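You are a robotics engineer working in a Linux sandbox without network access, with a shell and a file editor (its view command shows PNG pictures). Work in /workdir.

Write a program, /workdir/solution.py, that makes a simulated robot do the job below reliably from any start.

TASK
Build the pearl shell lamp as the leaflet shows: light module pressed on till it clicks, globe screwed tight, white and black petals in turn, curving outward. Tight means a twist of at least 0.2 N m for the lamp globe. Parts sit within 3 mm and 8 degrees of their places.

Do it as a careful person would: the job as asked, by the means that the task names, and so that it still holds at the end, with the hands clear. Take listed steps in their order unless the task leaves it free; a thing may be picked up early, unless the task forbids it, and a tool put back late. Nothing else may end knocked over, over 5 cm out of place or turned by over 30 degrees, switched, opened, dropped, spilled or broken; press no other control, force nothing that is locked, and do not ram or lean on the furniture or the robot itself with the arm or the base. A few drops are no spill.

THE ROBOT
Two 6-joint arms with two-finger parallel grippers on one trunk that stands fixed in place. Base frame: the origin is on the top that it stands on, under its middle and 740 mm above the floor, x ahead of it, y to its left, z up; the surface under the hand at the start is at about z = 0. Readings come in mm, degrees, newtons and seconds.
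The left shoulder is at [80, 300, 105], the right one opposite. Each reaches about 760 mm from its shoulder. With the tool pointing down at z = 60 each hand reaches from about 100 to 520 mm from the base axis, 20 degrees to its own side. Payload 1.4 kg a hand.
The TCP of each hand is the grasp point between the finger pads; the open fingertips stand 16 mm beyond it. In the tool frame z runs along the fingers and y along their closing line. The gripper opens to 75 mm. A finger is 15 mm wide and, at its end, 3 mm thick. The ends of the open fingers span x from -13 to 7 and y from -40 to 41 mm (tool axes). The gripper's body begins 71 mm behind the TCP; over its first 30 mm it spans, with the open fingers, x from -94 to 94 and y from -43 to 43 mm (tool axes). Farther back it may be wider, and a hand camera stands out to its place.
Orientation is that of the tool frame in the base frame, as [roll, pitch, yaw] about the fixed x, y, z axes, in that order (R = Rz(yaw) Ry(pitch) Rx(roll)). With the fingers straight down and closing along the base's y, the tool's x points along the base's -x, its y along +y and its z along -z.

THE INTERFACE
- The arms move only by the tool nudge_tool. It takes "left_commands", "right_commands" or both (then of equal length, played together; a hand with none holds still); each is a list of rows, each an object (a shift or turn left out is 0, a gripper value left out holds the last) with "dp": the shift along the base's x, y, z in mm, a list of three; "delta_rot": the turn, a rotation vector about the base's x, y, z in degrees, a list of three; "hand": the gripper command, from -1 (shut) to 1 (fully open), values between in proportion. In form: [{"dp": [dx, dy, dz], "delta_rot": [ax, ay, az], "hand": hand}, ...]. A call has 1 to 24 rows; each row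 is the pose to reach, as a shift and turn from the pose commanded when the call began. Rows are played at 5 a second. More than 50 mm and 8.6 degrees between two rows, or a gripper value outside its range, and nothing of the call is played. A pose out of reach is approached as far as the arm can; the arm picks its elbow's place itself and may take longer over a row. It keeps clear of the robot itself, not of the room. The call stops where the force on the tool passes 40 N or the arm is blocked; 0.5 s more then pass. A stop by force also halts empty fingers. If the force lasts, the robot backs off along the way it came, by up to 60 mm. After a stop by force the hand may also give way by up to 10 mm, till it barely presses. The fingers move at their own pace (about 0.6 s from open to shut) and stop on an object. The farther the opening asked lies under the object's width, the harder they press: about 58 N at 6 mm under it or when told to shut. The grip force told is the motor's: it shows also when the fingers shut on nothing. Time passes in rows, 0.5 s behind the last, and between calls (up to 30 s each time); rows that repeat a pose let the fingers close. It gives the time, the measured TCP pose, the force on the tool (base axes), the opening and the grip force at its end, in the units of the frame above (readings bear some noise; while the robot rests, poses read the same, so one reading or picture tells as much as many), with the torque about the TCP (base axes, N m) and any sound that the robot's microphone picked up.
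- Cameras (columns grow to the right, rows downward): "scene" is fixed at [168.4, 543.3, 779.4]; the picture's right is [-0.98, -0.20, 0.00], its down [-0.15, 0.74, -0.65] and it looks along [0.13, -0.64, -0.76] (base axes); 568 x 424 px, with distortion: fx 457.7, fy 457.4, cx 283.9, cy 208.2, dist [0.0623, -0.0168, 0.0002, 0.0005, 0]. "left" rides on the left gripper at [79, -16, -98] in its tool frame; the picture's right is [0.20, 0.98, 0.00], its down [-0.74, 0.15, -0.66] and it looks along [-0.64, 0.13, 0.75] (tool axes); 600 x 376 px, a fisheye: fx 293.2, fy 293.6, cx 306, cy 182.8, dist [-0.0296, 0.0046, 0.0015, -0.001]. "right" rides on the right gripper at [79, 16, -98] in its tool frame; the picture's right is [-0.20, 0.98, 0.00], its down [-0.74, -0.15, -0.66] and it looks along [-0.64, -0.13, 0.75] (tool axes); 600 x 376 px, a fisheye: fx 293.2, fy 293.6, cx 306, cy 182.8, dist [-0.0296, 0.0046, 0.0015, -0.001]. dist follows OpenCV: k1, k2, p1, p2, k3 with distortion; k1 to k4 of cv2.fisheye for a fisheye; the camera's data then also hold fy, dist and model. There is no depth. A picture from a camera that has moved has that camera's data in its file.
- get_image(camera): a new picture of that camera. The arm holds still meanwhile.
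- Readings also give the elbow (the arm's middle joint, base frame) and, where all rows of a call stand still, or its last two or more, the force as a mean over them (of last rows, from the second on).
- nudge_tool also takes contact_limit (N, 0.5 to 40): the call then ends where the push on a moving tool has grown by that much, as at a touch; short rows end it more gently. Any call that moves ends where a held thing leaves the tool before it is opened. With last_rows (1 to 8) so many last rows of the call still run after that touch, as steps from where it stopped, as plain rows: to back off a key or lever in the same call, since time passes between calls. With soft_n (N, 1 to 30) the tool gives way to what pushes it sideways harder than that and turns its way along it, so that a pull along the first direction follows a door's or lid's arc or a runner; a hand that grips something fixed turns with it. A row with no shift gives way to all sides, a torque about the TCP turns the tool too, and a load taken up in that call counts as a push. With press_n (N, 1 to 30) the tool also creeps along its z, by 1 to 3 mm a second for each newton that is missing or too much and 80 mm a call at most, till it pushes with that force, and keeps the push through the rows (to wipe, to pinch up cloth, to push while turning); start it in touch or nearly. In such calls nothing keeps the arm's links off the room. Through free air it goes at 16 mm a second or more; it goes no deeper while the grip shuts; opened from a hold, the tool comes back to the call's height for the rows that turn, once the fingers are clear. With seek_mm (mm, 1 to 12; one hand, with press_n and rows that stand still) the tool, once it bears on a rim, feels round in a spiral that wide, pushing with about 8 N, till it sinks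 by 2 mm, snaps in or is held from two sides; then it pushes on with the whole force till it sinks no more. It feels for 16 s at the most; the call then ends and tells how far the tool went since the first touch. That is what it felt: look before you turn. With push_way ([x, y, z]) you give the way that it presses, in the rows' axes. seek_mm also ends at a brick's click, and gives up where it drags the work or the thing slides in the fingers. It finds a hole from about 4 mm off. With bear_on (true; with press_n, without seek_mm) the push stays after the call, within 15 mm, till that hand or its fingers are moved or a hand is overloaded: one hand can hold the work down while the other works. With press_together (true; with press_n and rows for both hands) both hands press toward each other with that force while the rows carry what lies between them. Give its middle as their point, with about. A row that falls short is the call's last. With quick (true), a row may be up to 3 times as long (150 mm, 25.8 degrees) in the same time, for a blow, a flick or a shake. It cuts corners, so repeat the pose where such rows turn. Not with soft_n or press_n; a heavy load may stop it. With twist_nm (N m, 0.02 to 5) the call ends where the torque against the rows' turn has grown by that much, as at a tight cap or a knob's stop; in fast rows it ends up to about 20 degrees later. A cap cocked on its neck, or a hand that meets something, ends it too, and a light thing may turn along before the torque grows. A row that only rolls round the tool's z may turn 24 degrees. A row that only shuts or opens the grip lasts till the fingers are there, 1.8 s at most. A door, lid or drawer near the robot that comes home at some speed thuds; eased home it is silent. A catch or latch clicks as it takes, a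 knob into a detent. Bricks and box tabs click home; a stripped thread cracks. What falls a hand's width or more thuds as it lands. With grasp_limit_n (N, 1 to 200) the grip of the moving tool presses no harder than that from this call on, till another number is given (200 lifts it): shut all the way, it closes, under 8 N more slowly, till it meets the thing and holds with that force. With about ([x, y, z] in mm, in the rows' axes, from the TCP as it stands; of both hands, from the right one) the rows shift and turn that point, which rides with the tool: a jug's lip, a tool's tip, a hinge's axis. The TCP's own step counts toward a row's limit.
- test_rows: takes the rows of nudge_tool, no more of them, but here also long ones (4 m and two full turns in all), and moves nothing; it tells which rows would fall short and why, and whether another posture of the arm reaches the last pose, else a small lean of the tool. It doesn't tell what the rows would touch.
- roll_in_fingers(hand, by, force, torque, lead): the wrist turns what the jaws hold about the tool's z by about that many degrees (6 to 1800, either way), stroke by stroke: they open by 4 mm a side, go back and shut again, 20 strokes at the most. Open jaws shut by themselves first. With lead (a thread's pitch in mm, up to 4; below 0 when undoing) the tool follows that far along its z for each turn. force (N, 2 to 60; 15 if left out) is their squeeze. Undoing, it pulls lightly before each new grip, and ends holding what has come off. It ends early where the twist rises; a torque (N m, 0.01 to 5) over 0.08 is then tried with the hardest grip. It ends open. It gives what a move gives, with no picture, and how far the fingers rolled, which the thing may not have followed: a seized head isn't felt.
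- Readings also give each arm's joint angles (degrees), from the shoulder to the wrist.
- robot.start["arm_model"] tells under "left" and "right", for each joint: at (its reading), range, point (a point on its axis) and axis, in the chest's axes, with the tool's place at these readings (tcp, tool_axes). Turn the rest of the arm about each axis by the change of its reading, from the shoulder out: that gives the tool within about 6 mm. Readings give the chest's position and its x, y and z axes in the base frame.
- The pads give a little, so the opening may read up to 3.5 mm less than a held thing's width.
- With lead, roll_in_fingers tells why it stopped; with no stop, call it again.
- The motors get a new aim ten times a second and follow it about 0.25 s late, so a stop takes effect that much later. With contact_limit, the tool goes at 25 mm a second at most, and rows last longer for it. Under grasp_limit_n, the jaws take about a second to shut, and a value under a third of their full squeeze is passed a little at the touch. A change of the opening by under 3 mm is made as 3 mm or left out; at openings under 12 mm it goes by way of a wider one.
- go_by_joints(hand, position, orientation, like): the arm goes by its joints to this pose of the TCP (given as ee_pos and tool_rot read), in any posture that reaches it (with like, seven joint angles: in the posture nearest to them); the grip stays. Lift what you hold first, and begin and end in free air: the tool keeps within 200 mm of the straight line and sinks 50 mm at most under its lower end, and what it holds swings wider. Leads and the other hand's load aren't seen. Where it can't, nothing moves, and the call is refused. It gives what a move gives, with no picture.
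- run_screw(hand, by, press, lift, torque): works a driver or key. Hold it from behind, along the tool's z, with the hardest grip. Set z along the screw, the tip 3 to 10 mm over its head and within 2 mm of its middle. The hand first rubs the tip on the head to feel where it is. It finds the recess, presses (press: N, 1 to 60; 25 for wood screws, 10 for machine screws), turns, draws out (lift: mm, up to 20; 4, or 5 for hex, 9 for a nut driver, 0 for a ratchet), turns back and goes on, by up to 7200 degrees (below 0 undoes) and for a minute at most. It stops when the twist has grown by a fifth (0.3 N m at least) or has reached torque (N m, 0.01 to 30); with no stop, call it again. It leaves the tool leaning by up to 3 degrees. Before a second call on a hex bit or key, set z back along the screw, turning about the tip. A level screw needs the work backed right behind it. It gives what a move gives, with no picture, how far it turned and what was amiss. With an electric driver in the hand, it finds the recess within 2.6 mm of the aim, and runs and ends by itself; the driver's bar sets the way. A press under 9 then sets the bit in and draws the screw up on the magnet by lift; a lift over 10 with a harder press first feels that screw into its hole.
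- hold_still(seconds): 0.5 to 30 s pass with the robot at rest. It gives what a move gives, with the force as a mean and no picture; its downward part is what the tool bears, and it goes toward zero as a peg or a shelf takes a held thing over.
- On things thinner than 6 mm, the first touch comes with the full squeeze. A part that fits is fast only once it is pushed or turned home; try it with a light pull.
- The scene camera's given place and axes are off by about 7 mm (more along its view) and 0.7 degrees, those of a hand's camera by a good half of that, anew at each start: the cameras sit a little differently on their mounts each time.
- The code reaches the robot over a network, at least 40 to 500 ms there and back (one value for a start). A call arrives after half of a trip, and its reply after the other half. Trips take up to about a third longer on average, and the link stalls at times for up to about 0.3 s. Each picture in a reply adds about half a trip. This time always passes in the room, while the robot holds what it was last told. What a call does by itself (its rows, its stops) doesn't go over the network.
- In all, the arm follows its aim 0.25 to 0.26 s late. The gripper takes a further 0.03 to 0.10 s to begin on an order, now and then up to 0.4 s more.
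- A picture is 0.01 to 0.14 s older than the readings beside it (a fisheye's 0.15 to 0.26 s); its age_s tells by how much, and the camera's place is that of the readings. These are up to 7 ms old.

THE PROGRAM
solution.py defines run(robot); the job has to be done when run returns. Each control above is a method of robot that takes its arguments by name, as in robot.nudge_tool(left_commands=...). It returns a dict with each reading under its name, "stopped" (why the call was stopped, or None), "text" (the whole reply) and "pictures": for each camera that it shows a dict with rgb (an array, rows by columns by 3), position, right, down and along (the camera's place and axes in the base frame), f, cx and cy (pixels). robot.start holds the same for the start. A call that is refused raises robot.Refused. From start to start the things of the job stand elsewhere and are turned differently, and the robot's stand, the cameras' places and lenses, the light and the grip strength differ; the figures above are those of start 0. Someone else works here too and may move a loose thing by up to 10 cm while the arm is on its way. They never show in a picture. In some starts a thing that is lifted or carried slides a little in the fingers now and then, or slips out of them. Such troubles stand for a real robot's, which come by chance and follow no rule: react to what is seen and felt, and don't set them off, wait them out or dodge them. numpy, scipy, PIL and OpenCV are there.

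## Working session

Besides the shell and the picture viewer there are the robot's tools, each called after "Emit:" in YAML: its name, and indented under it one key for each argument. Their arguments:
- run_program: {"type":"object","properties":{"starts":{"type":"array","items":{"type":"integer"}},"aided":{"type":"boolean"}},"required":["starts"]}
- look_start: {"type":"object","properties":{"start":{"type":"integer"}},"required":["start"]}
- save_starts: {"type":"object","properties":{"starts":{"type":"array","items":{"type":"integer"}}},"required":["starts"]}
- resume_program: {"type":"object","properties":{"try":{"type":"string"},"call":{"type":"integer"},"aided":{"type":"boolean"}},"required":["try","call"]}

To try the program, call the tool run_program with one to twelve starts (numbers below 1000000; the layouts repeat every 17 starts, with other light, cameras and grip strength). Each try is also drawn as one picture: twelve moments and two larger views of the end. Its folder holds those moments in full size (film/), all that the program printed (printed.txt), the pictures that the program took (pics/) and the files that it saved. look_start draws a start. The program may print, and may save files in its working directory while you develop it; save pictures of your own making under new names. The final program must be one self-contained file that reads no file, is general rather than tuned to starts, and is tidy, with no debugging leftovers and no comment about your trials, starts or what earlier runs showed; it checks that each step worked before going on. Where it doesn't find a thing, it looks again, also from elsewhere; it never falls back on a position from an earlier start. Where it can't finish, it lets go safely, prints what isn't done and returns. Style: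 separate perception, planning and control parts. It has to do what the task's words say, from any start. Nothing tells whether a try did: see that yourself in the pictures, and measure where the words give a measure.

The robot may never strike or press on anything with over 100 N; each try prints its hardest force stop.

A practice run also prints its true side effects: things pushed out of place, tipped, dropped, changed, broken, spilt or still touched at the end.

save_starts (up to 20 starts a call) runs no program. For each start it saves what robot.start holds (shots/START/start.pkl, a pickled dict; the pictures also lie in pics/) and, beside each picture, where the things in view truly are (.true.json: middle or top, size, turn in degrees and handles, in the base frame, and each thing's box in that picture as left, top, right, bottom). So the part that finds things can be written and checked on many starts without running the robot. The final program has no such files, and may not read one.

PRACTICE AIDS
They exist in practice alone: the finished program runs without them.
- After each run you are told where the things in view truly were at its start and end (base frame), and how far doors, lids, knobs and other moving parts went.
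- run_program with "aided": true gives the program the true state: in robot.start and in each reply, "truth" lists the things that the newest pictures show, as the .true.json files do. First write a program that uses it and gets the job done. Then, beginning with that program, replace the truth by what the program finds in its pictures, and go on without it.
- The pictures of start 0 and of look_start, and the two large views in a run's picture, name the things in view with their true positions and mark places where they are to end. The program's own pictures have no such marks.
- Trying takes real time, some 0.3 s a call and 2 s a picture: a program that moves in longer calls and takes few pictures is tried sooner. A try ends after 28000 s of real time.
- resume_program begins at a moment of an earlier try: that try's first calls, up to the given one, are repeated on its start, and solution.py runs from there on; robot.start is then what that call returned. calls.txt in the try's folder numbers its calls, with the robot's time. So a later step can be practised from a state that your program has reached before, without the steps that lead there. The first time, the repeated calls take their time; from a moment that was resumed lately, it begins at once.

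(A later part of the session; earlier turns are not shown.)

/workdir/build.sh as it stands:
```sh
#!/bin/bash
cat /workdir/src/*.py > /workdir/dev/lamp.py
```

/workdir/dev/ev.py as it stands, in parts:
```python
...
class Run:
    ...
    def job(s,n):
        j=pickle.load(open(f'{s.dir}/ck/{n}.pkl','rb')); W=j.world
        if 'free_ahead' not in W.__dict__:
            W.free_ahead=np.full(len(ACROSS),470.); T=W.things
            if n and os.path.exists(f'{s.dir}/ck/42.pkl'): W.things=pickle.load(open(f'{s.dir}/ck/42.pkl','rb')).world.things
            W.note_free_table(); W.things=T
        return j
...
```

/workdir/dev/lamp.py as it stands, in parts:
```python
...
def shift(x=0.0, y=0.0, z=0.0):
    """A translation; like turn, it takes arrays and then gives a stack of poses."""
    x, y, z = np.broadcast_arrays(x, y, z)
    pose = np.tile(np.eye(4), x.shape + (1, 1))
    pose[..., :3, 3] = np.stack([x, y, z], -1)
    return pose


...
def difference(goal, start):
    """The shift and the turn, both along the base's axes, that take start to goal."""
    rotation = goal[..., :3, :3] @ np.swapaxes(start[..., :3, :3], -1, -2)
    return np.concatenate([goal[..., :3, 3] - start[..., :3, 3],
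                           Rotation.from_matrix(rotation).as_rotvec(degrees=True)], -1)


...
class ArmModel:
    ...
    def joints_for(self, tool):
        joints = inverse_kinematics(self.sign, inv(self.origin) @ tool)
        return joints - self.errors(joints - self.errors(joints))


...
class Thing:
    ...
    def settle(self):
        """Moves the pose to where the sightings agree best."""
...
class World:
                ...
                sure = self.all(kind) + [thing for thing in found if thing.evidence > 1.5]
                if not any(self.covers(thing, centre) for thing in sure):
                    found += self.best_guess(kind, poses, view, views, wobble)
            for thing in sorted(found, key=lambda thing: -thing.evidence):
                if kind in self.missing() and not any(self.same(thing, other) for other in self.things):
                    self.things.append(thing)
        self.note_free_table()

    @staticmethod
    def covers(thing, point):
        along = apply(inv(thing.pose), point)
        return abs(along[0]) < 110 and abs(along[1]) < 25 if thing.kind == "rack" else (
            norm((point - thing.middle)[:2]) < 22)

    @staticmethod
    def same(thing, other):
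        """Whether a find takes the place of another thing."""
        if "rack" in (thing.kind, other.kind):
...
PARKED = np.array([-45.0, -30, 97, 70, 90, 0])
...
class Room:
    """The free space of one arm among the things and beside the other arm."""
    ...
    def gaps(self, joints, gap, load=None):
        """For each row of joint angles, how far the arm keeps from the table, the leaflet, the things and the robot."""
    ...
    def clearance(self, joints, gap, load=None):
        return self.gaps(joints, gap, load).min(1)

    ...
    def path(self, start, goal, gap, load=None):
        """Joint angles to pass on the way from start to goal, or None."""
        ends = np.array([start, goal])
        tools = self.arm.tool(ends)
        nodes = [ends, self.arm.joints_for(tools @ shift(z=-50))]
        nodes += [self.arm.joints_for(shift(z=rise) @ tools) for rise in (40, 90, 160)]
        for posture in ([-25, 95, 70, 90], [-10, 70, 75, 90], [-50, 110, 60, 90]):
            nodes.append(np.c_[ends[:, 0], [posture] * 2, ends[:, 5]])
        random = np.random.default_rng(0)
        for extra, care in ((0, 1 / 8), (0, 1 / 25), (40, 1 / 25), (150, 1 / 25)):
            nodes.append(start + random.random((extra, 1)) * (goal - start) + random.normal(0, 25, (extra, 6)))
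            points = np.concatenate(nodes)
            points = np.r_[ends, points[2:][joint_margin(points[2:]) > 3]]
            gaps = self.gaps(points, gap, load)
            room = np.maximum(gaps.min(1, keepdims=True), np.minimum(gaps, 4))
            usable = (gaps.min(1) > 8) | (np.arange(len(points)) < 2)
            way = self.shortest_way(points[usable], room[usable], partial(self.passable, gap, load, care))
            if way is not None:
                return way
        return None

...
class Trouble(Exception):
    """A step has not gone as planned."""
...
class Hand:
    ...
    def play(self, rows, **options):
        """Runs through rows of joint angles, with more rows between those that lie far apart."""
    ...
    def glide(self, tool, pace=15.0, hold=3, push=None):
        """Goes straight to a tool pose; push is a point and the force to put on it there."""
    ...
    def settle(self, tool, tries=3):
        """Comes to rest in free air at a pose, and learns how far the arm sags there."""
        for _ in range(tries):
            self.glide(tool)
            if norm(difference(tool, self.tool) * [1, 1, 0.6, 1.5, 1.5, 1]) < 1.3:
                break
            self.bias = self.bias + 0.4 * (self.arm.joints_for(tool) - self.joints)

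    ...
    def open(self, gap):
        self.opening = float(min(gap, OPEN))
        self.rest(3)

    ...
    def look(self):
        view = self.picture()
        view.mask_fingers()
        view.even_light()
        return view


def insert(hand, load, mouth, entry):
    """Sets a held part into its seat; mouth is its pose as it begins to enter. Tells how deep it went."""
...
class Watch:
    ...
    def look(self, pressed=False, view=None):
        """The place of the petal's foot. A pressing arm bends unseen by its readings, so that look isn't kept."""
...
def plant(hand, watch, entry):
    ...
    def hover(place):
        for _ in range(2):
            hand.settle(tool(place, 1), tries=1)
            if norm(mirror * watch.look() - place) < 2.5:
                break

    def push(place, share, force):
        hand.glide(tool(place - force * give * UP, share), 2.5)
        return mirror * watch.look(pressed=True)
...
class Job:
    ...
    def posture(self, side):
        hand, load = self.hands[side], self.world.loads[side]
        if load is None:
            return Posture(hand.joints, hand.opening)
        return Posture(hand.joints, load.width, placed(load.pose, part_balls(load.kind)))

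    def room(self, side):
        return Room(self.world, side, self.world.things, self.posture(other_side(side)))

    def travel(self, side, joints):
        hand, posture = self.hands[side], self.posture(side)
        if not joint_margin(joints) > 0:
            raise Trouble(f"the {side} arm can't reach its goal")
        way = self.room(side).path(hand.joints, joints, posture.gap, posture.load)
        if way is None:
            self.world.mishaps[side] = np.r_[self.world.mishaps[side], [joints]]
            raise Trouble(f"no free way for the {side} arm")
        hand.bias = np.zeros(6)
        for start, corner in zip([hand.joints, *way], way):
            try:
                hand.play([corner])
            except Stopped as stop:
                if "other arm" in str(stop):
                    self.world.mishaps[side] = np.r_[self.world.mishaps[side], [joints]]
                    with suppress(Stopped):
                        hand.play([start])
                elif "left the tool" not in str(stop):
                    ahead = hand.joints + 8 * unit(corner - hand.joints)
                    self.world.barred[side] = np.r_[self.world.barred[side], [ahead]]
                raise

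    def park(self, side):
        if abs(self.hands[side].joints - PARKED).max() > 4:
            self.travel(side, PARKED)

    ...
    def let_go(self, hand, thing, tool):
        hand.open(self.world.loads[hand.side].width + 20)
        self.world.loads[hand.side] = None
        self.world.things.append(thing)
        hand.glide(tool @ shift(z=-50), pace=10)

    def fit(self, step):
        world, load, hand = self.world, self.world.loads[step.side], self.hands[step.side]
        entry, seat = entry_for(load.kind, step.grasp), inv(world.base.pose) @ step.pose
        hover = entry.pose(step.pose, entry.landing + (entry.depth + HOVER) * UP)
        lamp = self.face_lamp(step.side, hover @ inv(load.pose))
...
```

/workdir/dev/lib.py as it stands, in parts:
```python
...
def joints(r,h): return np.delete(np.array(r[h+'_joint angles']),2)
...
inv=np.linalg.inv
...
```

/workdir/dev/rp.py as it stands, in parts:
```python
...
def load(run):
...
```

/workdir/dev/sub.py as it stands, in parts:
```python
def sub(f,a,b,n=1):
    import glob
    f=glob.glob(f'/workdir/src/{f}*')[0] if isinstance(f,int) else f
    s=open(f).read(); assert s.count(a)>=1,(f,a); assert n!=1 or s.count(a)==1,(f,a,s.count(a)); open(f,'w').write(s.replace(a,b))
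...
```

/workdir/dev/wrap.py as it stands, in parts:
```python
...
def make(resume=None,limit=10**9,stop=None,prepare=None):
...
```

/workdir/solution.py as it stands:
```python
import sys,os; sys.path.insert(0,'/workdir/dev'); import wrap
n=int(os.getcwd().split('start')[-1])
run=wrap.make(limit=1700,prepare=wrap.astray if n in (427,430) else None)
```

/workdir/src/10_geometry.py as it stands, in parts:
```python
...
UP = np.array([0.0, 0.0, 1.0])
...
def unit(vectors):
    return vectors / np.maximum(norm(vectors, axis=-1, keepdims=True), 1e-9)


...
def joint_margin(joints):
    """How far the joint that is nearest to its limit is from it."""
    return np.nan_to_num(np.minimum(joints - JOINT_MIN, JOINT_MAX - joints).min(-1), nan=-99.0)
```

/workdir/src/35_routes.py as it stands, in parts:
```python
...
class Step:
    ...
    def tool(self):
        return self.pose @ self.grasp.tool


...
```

```bash
cd /workdir; cat dev/ins.py; python3 dev/ins.py 063 | cut -c1-260 | head -70; grep -n "JOINT_M" src/10_geometry.py
```

```text
import glob,re,sys
rows=[]
for f in sorted(sum((glob.glob(f'/workdir/runs/{p}*/out.txt') for p in sys.argv[1:]),[])):
    kind=None; out={}
    for l in open(f):
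        m=re.search(r'PICK (\w+)',l)
        if m: kind=m.group(1)
        m=re.search(r' FIT (.)\w+ cost (\S+) \[.* (\d+)\.?\d* *\] down (\d+)',l)
        if m: k={40:'bat',62:'mod',58:'glo'}.get(int(m.group(3)),m.group(3)); cur=f'dn{m.group(4)}'; q=''
        m=re.search(r'load own (\w)\w+ \d+ seen \S+ q (\S+)',l)
        if m: q=m.group(1)+m.group(2)[1:]
        m=re.search(r'insert (\S+)',l)
        if m: out.setdefault(k,[]).append(f'{cur} {q} {float(m.group(1)):.0f}/{l.count("[")-2}')
    if out: print(f[14:26],'L%d'%(int(f[23:26])%17),' | '.join(k+': '+', '.join(v[:4]) for k,v in out.items()))
063_start424 L16 bat: dn1 T.95 23/11 | mod: dn0 T.00 16/13 | glo: dn14 T.90 28/9
063_start425 L0 39: dn50 T.90 22/11 | mod: dn0 T.00 16/12, dn30 T.00 17/12 | glo: dn30 T.88 18/18, dn16 T.90 26/13
063_start426 L1 bat: dn29 T.00 21/12 | mod: dn15 T.00 18/10 | glo: dn45 T.95 26/11
063_start427 L2 bat: dn0 T.98 23/10 | mod: dn0 T.00 18/11 | glo: dn15 T.79 24/9
063_start428 L3 39: dn31 T.00 22/11 | mod: dn31 T.00 16/10 | glo: dn15 T.84 25/16
063_start430 L5 bat: dn41 T.00 22/20 | mod: dn15 F.40 17/13 | glo: dn15 T.76 20/11
063_start431 L6 39: dn31 T.96 22/11 | mod: dn15 T.00 17/12 | glo: dn29 T.90 20/10
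063_start432 L7 bat: dn30 T.00 22/12 | mod: dn0 T.00 17/14 | glo: dn15 T.88 30/13
063_start433 L8 bat: dn14 T.68 21/10 | mod: dn0 T.00 17/12 | glo: dn14 T.87 29/12
063_start434 L9 bat: dn31 T.00 21/14 | mod: dn14 F.26 17/10 | glo: dn44 T.86 26/10
063_start435 L10 bat: dn0 T.00 23/10 | mod: dn1 T.00 17/13 | glo: dn45 T.89 25/12
063_start437 L12 bat: dn12 T.81 21/11 | mod: dn15 T.00 17/9 | glo: dn31 T.93 26/13
102:JOINT_MIN = np.array([-148.0, -88, 2, -88, 2, -118])
103:JOINT_MAX = np.array([173.0, 118, 175, 88, 178, 118])
140:    return np.nan_to_num(np.minimum(joints - JOINT_MIN, JOINT_MAX - joints).min(-1), nan=-99.0)
```

```bash
cd /workdir; cat dev/wrap.py
```

```text
"""dev harness: traces the job, stores checkpoints and views; solution.py = 'from wrap import *'"""
import sys,pickle,time,contextlib,traceback,os,re,glob,copy,json
sys.path.insert(0,'/workdir/dev')
import lamp
from lamp import *
NAME={'lamp base':'base','lamp battery':'battery','light module':'module','lamp globe':'globe','white shell petal':'white petal','black shell petal':'black petal'}
class Log:
    def __init__(s,robot,n=0): s.r=robot; s.start=robot.start; s.Refused=robot.Refused; s.n=n; s.log=[]; s.t=0; s.last=robot.start; s.pic=0; s.truth=robot.start.get('truth',[])
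    def __getattr__(s,name):
        f=getattr(s.r,name)
        def g(**k):
            r=f(**k); s.n+=1; s.t=r.get('time_s',s.t); s.truth=r.get('truth') or s.truth
            lite={a:b for a,b in r.items() if a not in('pictures',)}
            if name=='get_image':
                s.pic+=1; p=r['pictures'][k['camera']]; lite['pic']={a:b for a,b in p.items() if a!='rgb'}; os.makedirs('v',exist_ok=True); cv2.imwrite(f'v/{s.n}.png',p['rgb'][...,::-1]); s.lastpic=s.n
            else: s.last=r
            if r.get('heard'): print(f'   [{s.n}] heard',r['heard'])
            s.log.append((s.n,name,k,lite)); return r
        return g
R=None; EV=[]
def f1(x): return np.array2string(np.asarray(x,float),precision=1,suppress_small=True,max_line_width=200).replace('  ',' ').replace('  ',' ')
def near(kind,p):
    T=[t for t in R.truth if NAME.get(t['name'])==kind]
    if not T: return None
    t=min(T,key=lambda t:norm(np.array(t['centre'])-p)); return t
def cen(kind,pose): return apply(pose,[0,13.5,49] if is_petal(kind) else [0,0,{'base':31,'battery':20,'module':12,'globe':39}[kind]])
def tr(kind,pose):
    c=cen(kind,pose); t=near(kind,c)
    return '' if t is None else f"truth {t['centre']} tilt {t['tilt']} err {f1(c-t['centre'])} dtilt {angle_between(pose[:3,2],UP)-t['tilt']:.1f}"
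def hook(owner,name,after=None,before=None):
    f=getattr(owner,name)
    def g(*a,**k):
        c=before(*a,**k) if before else None
        r=f(*a,**k)
        if after: after(r,c,*a,**k)
        return r
    setattr(owner,name,g)
def say(*a): print(f'[{R.n} {R.t:.0f}s]',*a,flush=True)
def strip(job):
    j=copy.copy(job); j.__dict__.pop("stages",None); j.hands={h:copy.copy(x) for h,x in job.hands.items()}
    for x in j.hands.values(): x.robot=None
    return j
Camera.__getstate__=lambda s:{**s.__dict__,'grid':None,'field':None}
def _set(s,d): s.__dict__.update(d); s.grid=s.rays(np.stack(np.meshgrid(np.arange(600),np.arange(376)),-1)).astype(np.float32); s.field=((s.grid[...,2]>.56)&(np.arange(376)<290)[:,None]).astype(np.uint8)*255
Camera.__setstate__=_set
LAST=[]
def install():
    def ck(job,action):
        os.makedirs('ck',exist_ok=True); pickle.dump(strip(job),open(f'ck/{R.n}.pkl','wb'))
        if R.n>LIMIT[0] or STOP[0](job): raise SystemExit
    hook(Job,'advance',before=ck)
    def exc(j,f):
        if not isinstance(sys.exc_info()[1],Trouble): print('BUG',traceback.format_exc()[-900:])
    hook(Job,'recover',before=exc)
    hook(Job,'survey',after=lambda r,c,j:say('survey: base',f1(j.world.base.pose[:2,3]),'missing',j.world.missing()))
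    hook(Job,'search',before=lambda j,k:say('search',k,f1(j.last_seen)),after=lambda r,c,j,k:say('  found',f1(j.world.things[-1].middle),'ev %.2f'%j.world.things[-1].evidence,tr(k,j.world.things[-1].pose)))
    hook(Job,'turn_base',before=lambda j,a:say('base turn',a,'yaw %.1f'%heading(j.world.base.pose[:,0])),after=lambda r,c,j,a:say('  yaw now %.1f'%heading(j.world.base.pose[:,0])))
    hook(Job,'pick',before=lambda j,t,s:say('PICK',t.kind,s.side,f'cost {s.cost:.1f} w {s.grasp.width} open {s.grasp.opening} gc {s.grasp.cost:.1f} at',f1(t.middle),'down',f1(angle_between(s.tool[:3,2],-UP))))
    hook(Job,'drag_aside',before=lambda j,t,s,T:say('DRAG',t.kind,s,f1(t.middle),'up' if t.pose[2,1]>0 else 'down','by',f1(T[1][:2,3]-T[0][:2,3]),'down',f1(angle_between(T[0][:3,2],-UP)),tr(t.kind,t.pose)),after=lambda r,c,j,t,s,T:say('  now',f1(t.middle),tr(t.kind,t.pose)))
    hook(lamp,'drag',after=lambda r,c,*a:say('  tip went',f1(r)))
    hook(Job,'hand_over',before=lambda j,h,s:say('PASS',f'cost {s.cost:.1f}',f1(s.pose[:3,3])))
    hook(Job,'lay',before=lambda j,s:say('LAY',s.side,f'cost {s.cost:.1f}',f1(s.pose[:3,3])))
    hook(Job,'fit',before=lambda j,s:say('FIT',s.side,f'cost {s.cost:.1f}',f1(s.pose[:3,3]),'down',f1(angle_between(s.tool[:3,2],-UP))))
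    hook(Job,'press_module',before=lambda j:say('PRESS'),after=lambda r,c,j:say('  clicked',j.clicked))
    hook(Job,'screw_globe',before=lambda j:say('SCREW'),after=lambda r,c,j:say('  tight',j.tight))
    hook(Job,'take',before=lambda j,h,k,g,p:say('  take','ASTRAY'*any(l and l.astray for l in j.world.loads.values()),tr(k,p)),after=lambda r,c,j,h,k,g,p:say('  gap',h.gap,'slip',f1(unscrew(r.pose@g.tool))))
    hook(World,'sight_lamp',after=lambda r,c,w,v:say('  lamp',r is not None,'slots',LAST[-1].marks,'seen %.2f m %.2f'%(LAST[-1].seen,LAST[-1].match),tr('base',r) if r is not None else ''))
    hook(World,'sight_fitted',after=lambda r,c,w,v,t:say('  fitted',t.kind,r is not None and f1(unscrew(r)),'seen %.2f m %.2f'%(LAST[-1].seen,LAST[-1].match),tr(t.kind,t.pose)))
    hook(lamp,'vantage',after=lambda r,c,room,tool,*a:say('  vantage',f1(difference(r,tool)[:3])) if norm(difference(r,tool))>1 else 0)
    def sg(r,c,view,shape,expected,doubt,others=(),wobble=None):
        LAST.append(r); del LAST[:-9]
    hook(lamp,'sight',after=sg)
    def rf0(l,view,camera,*a): LAST.clear(); return copy.copy(l)
    def rf(r,c,l,view,camera,others=(),wobble=(.3,.1)):
        b=max(LAST,key=lambda f:f.quality); EV.append(dict(k='load',n=R.lastpic,before=c,after=copy.copy(l),camera=camera,others=others,wobble=wobble,side=view.arm.side,gap=view.gap))
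        say('  load','own' if not others else 'other',r,len(LAST),'seen %.2f q %.2f'%(b.seen,b.quality),'step',f1(unscrew(inv(c.pose)@l.pose)),'sd',f1(np.sqrt(np.diag(l.doubt))),tr(l.kind,view.pose@inv(camera)@l.pose))
    hook(Load,'refine',after=rf,before=rf0)
    def ws(r,c,w,view,thing,doubt,**k):
        if R.n>45: EV.append(dict(k='thing',n=getattr(view,'n',0),kind=thing.kind,before=inv(view.pose)@thing.pose,after=r.pose,doubt=doubt,side=view.arm.side,gap=view.gap,seen=r.seen,match=r.match,slots=r.marks))
    hook(World,'sight',after=ws)
    hook(Hand,'picture',after=lambda r,c,h:setattr(r,'n',R.n))
    def ins0(hand,load,mouth,entry,*a):
        P=[]; g=hand.glide
        def gl(*a,**k): g(*a,**k); P.append((inv(mouth)@hand.tool@load.pose)[:3,3])
        hand.glide=gl; return P
    def ins(r,P,hand,*a): del hand.glide; say('  insert',f1(r),' '.join(f1(p) for p in P),R.last[hand.side+'_ft_force'])
    hook(lamp,'turn_stroke',after=lambda r,c,h,s,f,split=1:say('  stroke',len(s),'tilt %.0f'%angle_between(s[0][:3,2],-UP),f1(r),'twist',[x[3].get(h.side+'_moment') for x in R.log[-4:] if 'twist_nm' in x[2]],[x[3].get('stopped') for x in R.log[-4:] if 'twist_nm' in x[2]]))
    hook(lamp,'insert',after=ins,before=ins0)
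    hook(Job,'fit_petal',before=lambda j,s:(say('FITP',s.side,f'cost {s.cost:.1f}',f1(s.pose[:3,3]),'az %.0f'%heading(s.pose[:,1]),'down',f1(angle_between(s.tool[:3,2],-UP))),G.update(step=s,toured=False,mouth=s.pose@shift(z=14),hand=j.hands[s.side])))
    hook(lamp,'watch_posts',after=lambda r,c,*a:G.update(posts=r))
    def fo(r,c,l,view,camera,others):
        b=max(LAST,key=lambda f:f.quality); h=G['hand']; M=inv(G['mouth'])@h.tool; d=(M@camera)[:3,3]
        EV.append(dict(k='load',n=view.n,before=c,after=copy.copy(l),camera=camera,others=others,side=view.arm.side,gap=view.gap,M=M,follow=True,tag=G.get('tag')))
        eye='%.0f/%.0f/%.0f'%(wrapped(heading(d)-90),90-angle_between(d,UP),norm(d)); new=norm(d-G.get('d',0))>5; G['d']=d; i1=lambda x:','.join('%.0f'%v for v in x); d1=lambda x:','.join('%.1f'%v for v in x)
        say('' if r else 'MISS','m%.0f'%(100*b.match),'h%d'%len(LAST) if len(LAST)>1 else '','eye '+eye+' s%.2f'%b.seen if new else '',G.pop('cmd',''),'at',d1((M@l.pose)[:3,3]),'r',i1(unscrew(M@l.pose)[3:]),'st',d1(((M@l.pose)-(M@c.pose))[:3,3]),'Fz %.0f'%R.last[h.side+'_ft_force'][2],'err'+tr(l.kind,h.tool@l.pose).split('err')[-1] if new else '')
    hook(Load,'follow',after=fo,before=lambda l,*a:(LAST.clear(),copy.copy(l))[1])
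    def gl0(h,tool,pace=15.,hold=3,push=None):
        w=G.get('watch')
        if w is not None and h is w.holder: G['cmd']='go '+','.join('%.1f'%v for v in (inv(w.mouth)@tool@w.held.pose)[:3,3])
    hook(Hand,'glide',before=gl0)
    hook(Watch,'touched',before=lambda w,h:w.mouth[2,3],after=lambda r,c,w,h:(G.update(mouth=w.mouth),say('  raise %.1f of %.1f'%(h+w.mouth[2,3]-c,h))))
    hook(lamp,'plant',before=lambda h,w,e:G.update(watch=w),after=lambda r,c,*a:(say('  planted',f1(r)),G.pop('watch')))
G={}
LIMIT=[10**9]; STOP=[lambda job:False]
def make(resume=None,limit=10**9,stop=None,prepare=None):
    LIMIT[0]=limit
    if stop: STOP[0]=stop
    def run(robot):
        global R
        R=Log(robot); install(); job=None; t0=time.process_time()
        with open('out.txt','w') as f, contextlib.redirect_stdout(f):
            try:
                if resume:
                    job=pickle.load(open(f'/workdir/runs/{resume[0]}/ck/{resume[1]}.pkl','rb')); R.n=resume[1]
                    for h in job.hands.values(): h.robot=R; h.__dict__.pop('glide',None)
                else: job=Job(R)
                G['job']=job
                if prepare: prepare(job)
                job.run()
            except SystemExit: say('stopped by harness')
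            except BaseException: traceback.print_exc(file=f)
            finally:
                say('END cpu %.0f'%(time.process_time()-t0)); pickle.dump(dict(log=R.log,ev=EV,arms=job.world.arms),open('log.pkl','wb'))
        L=open('out.txt').read().splitlines(); print(sum('Trying' in l for l in L),'troubles;',' | '.join(L[-2:])[-200:])
    return run
def petals_only(job,skip_white=False):
    job.survey(); W=job.world; b=W.base.pose
    for k,z in(('battery',40),('module',62),('globe',44)): W.things.append(Thing(k,b@shift(z=z),seat=shift(z=z)))
    job.heard.append('snap'); job.tight=True; job.base_turns=6
    if skip_white:
        st=job.stages; job.stages=lambda:[s for s in st() if 'white' not in s[0]]
def drops(job,kinds,height=110,tilt=25):
    """provokes one drop for each of these kinds after the pick"""
    todo=list(kinds); f=Job.carry_on
    def g(j,side,load):
        if load.kind not in todo: return f(j,side,load)
        todo.remove(load.kind); h=j.hands[side]
        for t in (tilt,-tilt,0):
            goal=shift(z=height-h.tool[2,3])@h.tool@turn('y',t)
            if joint_margin(h.arm.joints_for(goal))>3: j.reach(side,goal); break
        h.open(OPEN); h.rest(8); h.picture(); t=near(load.kind,h.tool[:3,3]); say('DROP',load.kind,f1(h.tool[:3,3]),t and (t['centre'],t['tilt']))
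        raise Trouble('dropped')
    Job.carry_on=g
def balks(job,counts):
    """the first inserts of these kinds count as failed"""
    f=lamp.insert
    def g(hand,load,*a):
        if counts.get(load.kind,0)>0: counts[load.kind]-=1; say('BALK'); return 0.
        return f(hand,load,*a)
    lamp.insert=g
def astray(job,angle=50):
    """the first pinched petal's pose is spoilt"""
    f=Job.fit_petal; todo=[1]
    def g(j,step):
        if not todo: return f(j,step)
        todo.pop(); l=j.world.loads[step.side]; s=np.sign(-step.grasp.tool[0,2]*step.grasp.tool[1,1]+1e-6)
        l.pose=shift(z=8)@turn('y',angle*s)@shift(z=-8)@l.pose; l.troubles=3; say('SPOILT'); raise Trouble('spoilt')
    Job.fit_petal=g
```

```bash
cd /workdir; cat dev/sub.py; cat > /tmp/e1.py <<'EOF'
import sys; sys.path.insert(0,'/workdir/dev')
from sub import *
sub(50,'''            watch.look()
            hand.settle(low @ inv(watch.held.pose), tries=2)
''','''            watch.look()
            if norm(difference(watch.held.pose, load.pose)[3:]) > 8:
                raise Trouble(f"the {load.kind} has swung in the fingers")
            hand.settle(low @ inv(watch.held.pose), tries=2)
''')
sub(50,'''        hand.glide(tool @ shift(z=-50), pace=10)

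    def fit(self''','''        try:
            hand.glide(tool @ shift(z=-50), pace=10)
        except Trouble:
            self.park(hand.side)

    def fit(self''')
sub(30,'''        """Joint angles to pass on the way from start to goal, or None."""''','''        """Joint angles to pass on the way from start to goal, or None. To get out of a corner, it may graze things."""''')
sub(30,'''        for extra, care in ((0, 1 / 8), (0, 1 / 25), (40, 1 / 25), (150, 1 / 25)):
            nodes.append(start + random.random((extra, 1)) * (goal - start) + random.normal(0, 25, (extra, 6)))
''','''        for extra, care, graze in ((0, 1 / 8, 0), (0, 1 / 25, 0), (40, 1 / 25, 0), (150, 1 / 25, 0), (0, 1 / 25, 7)):
            nodes.append(start + random.random((extra, 1)) * (goal - start) + random.normal(0, 25, (extra, 6)))
            nodes.append(start + random.normal(0, 12, (extra, 6)))
''')
sub(30,'''            usable = (gaps.min(1) > 8) | (np.arange(len(points)) < 2)
''','''            room[0] -= graze * (gaps[0] < 10)
            usable = (gaps.min(1) > 8) | (np.arange(len(points)) < 2)
''')
EOF
python3 /tmp/e1.py; ./build.sh; cat > dev/t3.py <<'EOF'
from ev import *
import time
R=Run('063_start432'); j=R.job(571); h=j.hands['right']; room=j.room('right'); P=j.posture('right')
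f=Room.shortest_way; n=[0]
def g(*a): n[0]+=1; return f(*a)
Room.shortest_way=staticmethod(g)
t=time.process_time(); way=room.path(h.joints,PARKED,P.gap); print(n,way,time.process_time()-t)
for a,b in zip([h.joints,*way],way):
    q=np.linspace(a,b,15); print(room.gaps(q,P.gap).min(1)); print(room.gaps(q,P.gap)[:,2]); print(h.arm.tool(q)[::2,:3,3])
EOF
dev/py t3.py
```

```text
def sub(f,a,b,n=1):
    import glob
    f=glob.glob(f'/workdir/src/{f}*')[0] if isinstance(f,int) else f
    s=open(f).read(); assert s.count(a)>=1,(f,a); assert n!=1 or s.count(a)==1,(f,a,s.count(a)); open(f,'w').write(s.replace(a,b))
def cut(f,a,b,new):
    """replace from start of a up to (not including) b"""
    import glob
    f=glob.glob(f'/workdir/src/{f}*')[0] if isinstance(f,int) else f
    s=open(f).read(); assert s.count(a)==1,(f,a,s.count(a)); i=s.index(a); j=s.index(b,i+1) if b else len(s); open(f,'w').write(s[:i]+new+s[j:])
[5] [[ 13.19 -21.66 148.44 -42.66  10.72  -8.11]
 [-45.   -30.    97.    70.    90.     0.  ]] 1.321935495
[ 2.11 -2.43  4.08  2.81 10.54 15.43 26.91 30.   30.   30.   30.   30.   30.   30.   30.  ]
[ 2.11 -2.43  4.08  2.81 10.54 15.43 26.91 30.   30.   30.   30.   30.   30.   30.   30.  ]
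[[107.77 -14.8   98.84]
 [138.79 -12.58 111.77]
 [169.12 -14.45 126.85]
 [198.   -20.33 143.89]
 [224.71 -29.96 162.65]
 [248.55 -42.98 182.89]
 [268.9  -58.86 204.31]
 [285.28 -76.98 226.58]]
[30. 30. 30. 30. 30. 30. 30. 30. 30. 30. 30. 30. 30. 30. 30.]
[30. 30. 30. 30. 30. 30. 30. 30. 30. 30. 30. 30. 30. 30. 30.]
[[ 285.28  -76.98  226.58]
 [ 347.81 -120.29  244.59]
 [ 391.16 -181.84  257.11]
 [ 408.79 -254.1   265.07]
 [ 397.42 -327.55  270.01]
 [ 357.63 -392.03  273.85]
 [ 293.85 -438.26  278.61]
 [ 213.77 -459.25  286.19]]
```

```bash
cd /workdir; cat > dev/sw.py <<'EOF'
"""rotation between load pose and the first watch look, per fit_petal"""
from ev import *
import glob,sys
for d in sorted(glob.glob('/workdir/runs/06[23]_start*')):
    try: L=pickle.load(open(d+'/log.pkl','rb'))
    except Exception as e: print(d,e); continue
    out=[]; prev=None
    for e in L['ev']:
        if e['k']=='load' and e.get('follow'):
            if prev is None or not prev.get('follow') or e['n']-prev['n']>12 and np.diag(e['before'].doubt)[:3].max()>12:
                out.append('%d:%.0f'%(e['n'],norm(difference(e['after'].pose,e['before'].pose)[3:])))
        if e['k']=='load': prev=e
    print(d[-12:],' '.join(out))
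EOF
dev/py sw.py
```

```text
062_start412 267:3 331:2 427:2 522:2 540:1 553:1 566:0 641:2 714:1 816:1
062_start413 257:2 352:3 441:2 513:2 623:1 694:1
062_start414 326:1 406:2 504:2 576:2 687:1 769:1
062_start415 272:2 350:2 430:2 559:1
062_start416 269:1 354:2 424:3 485:2 562:2 729:4 859:1 993:2 1157:1
062_start417 252:1 335:1 425:2 500:3 584:1 656:2 698:2 810:45 864:4 919:2 977:2 1069:9
062_start418 263:1 350:3 463:6 568:1 649:1 743:1 817:4
062_start419 276:2 364:2 478:1 540:1 610:4 689:1
062_start420 263:3 343:1 514:2 589:2 659:2 675:0 762:1
062_start421 292:4 357:1 445:4 525:2 611:1 718:2 899:1
062_start422 264:3 338:2 434:1 510:2 581:1 682:2
062_start423 266:3 418:4 491:1 572:1 661:2 762:4
063_start424 265:1 348:10 482:1 558:5 578:1 651:1 762:1
063_start425 386:4 573:3 663:2 748:3 829:1 938:3 1020:2 1110:1 1284:2 1326:2 1414:1
063_start426 254:2 408:2 486:3 567:1 702:1 781:1 878:1
063_start427 280:3 355:4 441:3 543:2 590:5 637:5 838:1 936:5
063_start428 275:2 361:2 450:3 550:1 643:1 726:2
063_start430 305:2 407:4 500:3 566:2 682:2 788:2
063_start431 271:2 344:2 424:3 516:2 606:1 737:1
063_start432 274:2 389:1 458:2 541:17
063_start433 266:2 334:4 430:3 586:2 651:1 730:1 926:3
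063_start434 253:2 330:2 439:2 587:4 668:5 744:1 861:0 1042:1 1063:1
063_start435 273:3 375:1 475:4 543:1 641:1 746:3
063_start437 282:1 364:1 449:4 526:2 595:1 672:1
```

```bash
cd /workdir; cat > /tmp/e1.py <<'EOF'
import sys; sys.path.insert(0,'/workdir/dev')
from sub import *
sub(30,''' or None. To get out of a corner, it may graze things."""''',''' or None."""''')
sub(30,'''        for extra, care, graze in ((0, 1 / 8, 0), (0, 1 / 25, 0), (40, 1 / 25, 0), (150, 1 / 25, 0), (0, 1 / 25, 7)):
''','''        for extra, care in ((0, 1 / 8), (0, 1 / 25), (40, 1 / 25), (150, 1 / 25)):
''')
sub(30,'''            nodes.append(start + random.normal(0, 12, (extra, 6)))
''','')
sub(30,'''            room[0] -= graze * (gaps[0] < 10)
''','')
sub(30,'''    @staticmethod
    def shortest_way''','''    def way_out(self, start, gap, load=None):
        """Joint angles along the short straight line by which a hemmed-in hand best gets clear, or None."""
        ways = unit(np.random.default_rng(0).normal(UP, 1, (150, 3)))
        lines = self.arm.joints_for(shift(*ways.T[..., None] * np.arange(4, 53, 4)) @ self.arm.tool(start))
        lines = lines[joint_margin(lines).min(1) > min(joint_margin(start), 1) - 0.5]
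        rooms = [self.clearance(line, gap, load) for line in lines]
        return lines[np.argmax([room.min() + room[-1] / 10 for room in rooms])] if rooms else None

    @staticmethod
    def shortest_way''')
sub(50,'''        hand, posture = self.hands[side], self.posture(side)
        if not joint_margin(joints) > 0:
            raise Trouble(f"the {side} arm can't reach its goal")
        way = self.room(side).path(hand.joints, joints, posture.gap, posture.load)
''','''        hand, posture, room = self.hands[side], self.posture(side), self.room(side)
        if not joint_margin(joints) > 0:
            raise Trouble(f"the {side} arm can't reach its goal")
        way = room.path(hand.joints, joints, posture.gap, posture.load)
        if way is None and room.clearance(hand.joints[None], posture.gap, posture.load) < 8:
            line = room.way_out(hand.joints, posture.gap, posture.load)
            if line is not None:
                hand.play(line)
                way = room.path(hand.joints, joints, posture.gap, posture.load)
''')
EOF
python3 /tmp/e1.py; ./build.sh; cat > dev/t3.py <<'EOF'
from ev import *
import time
R=Run('063_start432'); j=R.job(571); h=j.hands['right']; room=j.room('right'); P=j.posture('right')
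t=time.process_time(); q=room.way_out(h.joints,P.gap); print(q,time.process_time()-t)
print(room.gaps(q,P.gap).min(1)); print(h.arm.tool(q)[::2,:3,3]); print(room.path(q[-1],PARKED,P.gap))
EOF
dev/py t3.py; sed -n 1,142p src/10_geometry.py
```

```text
[[ 45.05   1.04 170.8  -82.2    5.74 -25.84]
 [ 45.3   -1.13 170.93 -80.07   5.99 -25.94]
 [ 45.56  -3.3  171.03 -77.9    6.25 -26.02]
 [ 45.82  -5.49 171.09 -75.69   6.51 -26.11]
 [ 46.09  -7.67 171.11 -73.46   6.78 -26.19]
 [ 46.36  -9.84 171.11 -71.2    7.05 -26.26]
 [ 46.64 -12.   171.06 -68.93   7.33 -26.34]
 [ 46.92 -14.13 170.98 -66.64   7.61 -26.4 ]
 [ 47.21 -16.24 170.87 -64.35   7.9  -26.47]
 [ 47.51 -18.32 170.73 -62.07   8.19 -26.53]
 [ 47.81 -20.36 170.55 -59.79   8.49 -26.59]
 [ 48.11 -22.36 170.34 -57.52   8.8  -26.64]
 [ 48.42 -24.31 170.1  -55.27   9.11 -26.7 ]] 0.34974789799999995
[ 3.48  5.34  6.6   6.5   6.63  6.24  6.12  6.27  6.45  7.96  9.9  12.61 15.77]
[[105.89 -15.49 102.3 ]
 [102.13 -16.86 109.23]
 [ 98.36 -18.23 116.15]
 [ 94.6  -19.61 123.07]
 [ 90.83 -20.98 130.  ]
 [ 87.07 -22.36 136.92]
 [ 83.31 -23.73 143.85]]
[[ 48.42 -39.66 152.96 -22.82   9.11 -26.7 ]
 [-45.   -30.    97.    70.    90.     0.  ]]
"""Builds the pearl shell lamp: battery, light module, globe, white petals, black petals.

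Lengths are in mm and angles in degrees. A pose is a 4 x 4 matrix in the base frame.
The file has five parts: geometry, perception, planning, control and the job itself.
"""
import heapq
import itertools
import re
from collections import Counter
from contextlib import suppress
from dataclasses import dataclass, field, replace
from functools import cached_property, lru_cache, partial

import cv2
import numpy as np
from numpy.linalg import inv, norm
from scipy.linalg import block_diag
from scipy.ndimage import binary_fill_holes
from scipy.optimize import least_squares, linear_sum_assignment
from scipy.spatial import cKDTree
from scipy.spatial.distance import cdist
from scipy.spatial.transform import Rotation

# ======================================================================================
# GEOMETRY: poses, the arms' kinematics and the shapes of the things
# ======================================================================================

UP = np.array([0.0, 0.0, 1.0])
SIDES = {"left": 1.0, "right": -1.0}


def shift(x=0.0, y=0.0, z=0.0):
    """A translation; like turn, it takes arrays and then gives a stack of poses."""
    x, y, z = np.broadcast_arrays(x, y, z)
    pose = np.tile(np.eye(4), x.shape + (1, 1))
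    pose[..., :3, 3] = np.stack([x, y, z], -1)
    return pose


def turn(axis, degrees):
    angle = np.radians(degrees)
    i, j = {"x": (1, 2), "y": (2, 0), "z": (0, 1)}[axis]
    pose = np.tile(np.eye(4), np.shape(angle) + (1, 1))
    pose[..., i, i] = pose[..., j, j] = np.cos(angle)
    pose[..., j, i] = np.sin(angle)
    pose[..., i, j] = -np.sin(angle)
    return pose


def make_pose(position, rotation):
    pose = shift(*np.moveaxis(np.asarray(position, float), -1, 0))
    pose[..., :3, :3] = rotation
    return pose


def screw(step):
    """The motion of a six-vector (a shift and a rotation vector), or a stack of them."""
    step = np.asarray(step, float)
    half = Rotation.from_rotvec(step[..., 3:] / 2, degrees=True).as_matrix()
    return make_pose((half @ step[..., :3, None])[..., 0], half @ half)


def unscrew(pose):
    rotation = Rotation.from_matrix(pose[..., :3, :3]).as_rotvec(degrees=True)
    back = Rotation.from_rotvec(-rotation / 2, degrees=True).as_matrix()
    return np.concatenate([(back @ pose[..., :3, 3:])[..., 0], rotation], -1)


def difference(goal, start):
    """The shift and the turn, both along the base's axes, that take start to goal."""
    rotation = goal[..., :3, :3] @ np.swapaxes(start[..., :3, :3], -1, -2)
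    return np.concatenate([goal[..., :3, 3] - start[..., :3, 3],
                           Rotation.from_matrix(rotation).as_rotvec(degrees=True)], -1)


def stepped(pose, step):
    """The reverse of difference."""
    return make_pose(pose[:3, 3] + step[..., :3], screw(step)[..., :3, :3] @ pose[:3, :3])


def apply(pose, points):
    return np.asarray(points, float) @ np.swapaxes(pose[..., :3, :3], -1, -2) + (
        pose[..., None, :3, 3] if pose.ndim > 2 else pose[:3, 3])


def unit(vectors):
    return vectors / np.maximum(norm(vectors, axis=-1, keepdims=True), 1e-9)


def heading(vector):
    return np.degrees(np.arctan2(vector[..., 1], vector[..., 0]))


def angle_between(a, b):
    return np.degrees(np.arccos(np.clip(np.sum(unit(a) * unit(b), -1), -1, 1)))


def wrapped(degrees, period=360.0):
    return (degrees + period / 2) % period - period / 2


JOINT_MIN = np.array([-148.0, -88, 2, -88, 2, -118])
JOINT_MAX = np.array([173.0, 118, 175, 88, 178, 118])
WRIST_TO_TOOL = shift(166.3, 0, -44) @ turn("y", 90)


def link_poses(side, joints):
    """The frames of the shoulder, the elbow, the forearm's end, the wrist and the tool."""
    q = np.moveaxis(np.asarray(joints, float), -1, 0)
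    shoulder = shift(60, 300 * side, 105) @ turn("z", -side * q[0]) @ shift(20) @ turn("y", q[1])
    elbow = shoulder @ shift(z=264) @ turn("y", q[2] - 90)
    forearm = elbow @ shift(245, 0, 60) @ turn("y", q[3])
    wrist = forearm @ shift(74) @ turn("z", side * (q[4] - 90))
    return shoulder, elbow, forearm, wrist, wrist @ turn("x", -side * q[5]) @ WRIST_TO_TOOL


def inverse_kinematics(side, tool):
    """The joint angles for tool poses; NaN where the arm is too short."""
    wrist = tool @ inv(WRIST_TO_TOOL)
    centre = wrist[..., :3, 3] - [60, 300 * side, 105]
    azimuth = heading(centre)
    local = turn("z", -azimuth) @ wrist
    swing = np.degrees(np.arcsin(np.clip(local[..., 1, 0], -1, 1)))
    pitch = (np.degrees(np.arctan2(-local[..., 2, 0], local[..., 0, 0])) + 90) % 360 - 90
    rest = turn("z", -swing) @ turn("y", -pitch) @ local
    roll = np.degrees(np.arctan2(rest[..., 2, 1], rest[..., 1, 1]))
    out = np.hypot(centre[..., 0], centre[..., 1]) - 20 - 74 * np.cos(np.radians(pitch))
    up = centre[..., 2] + 74 * np.sin(np.radians(pitch))
    upper, lower = 264.0, np.hypot(245, 60)
    cosine = (out ** 2 + up ** 2 - upper ** 2 - lower ** 2) / (2 * upper * lower)
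    cosine = np.where(abs(cosine) < 1.02, np.clip(cosine, -1, 1), np.nan)
    bend = np.arccos(cosine)
    lean = np.degrees(np.arctan2(out, up) - np.arctan2(lower * np.sin(bend), upper + lower * cosine))
    elbow = np.degrees(bend + np.arctan2(60, 245))
    return np.stack([-side * azimuth, lean, elbow, pitch - lean - elbow + 90, 90 + side * swing, -side * roll], -1)


def joint_margin(joints):
    """How far the joint that is nearest to its limit is from it."""
    return np.nan_to_num(np.minimum(joints - JOINT_MIN, JOINT_MAX - joints).min(-1), nan=-99.0)
```

```bash
cd /workdir; cp dev/lamp.py versions/064.py; cat > solution.py <<'EOF'
import sys,os; sys.path.insert(0,'/workdir/dev'); import wrap
run=wrap.make(limit=1900)
EOF
```

```text
(no output)
```

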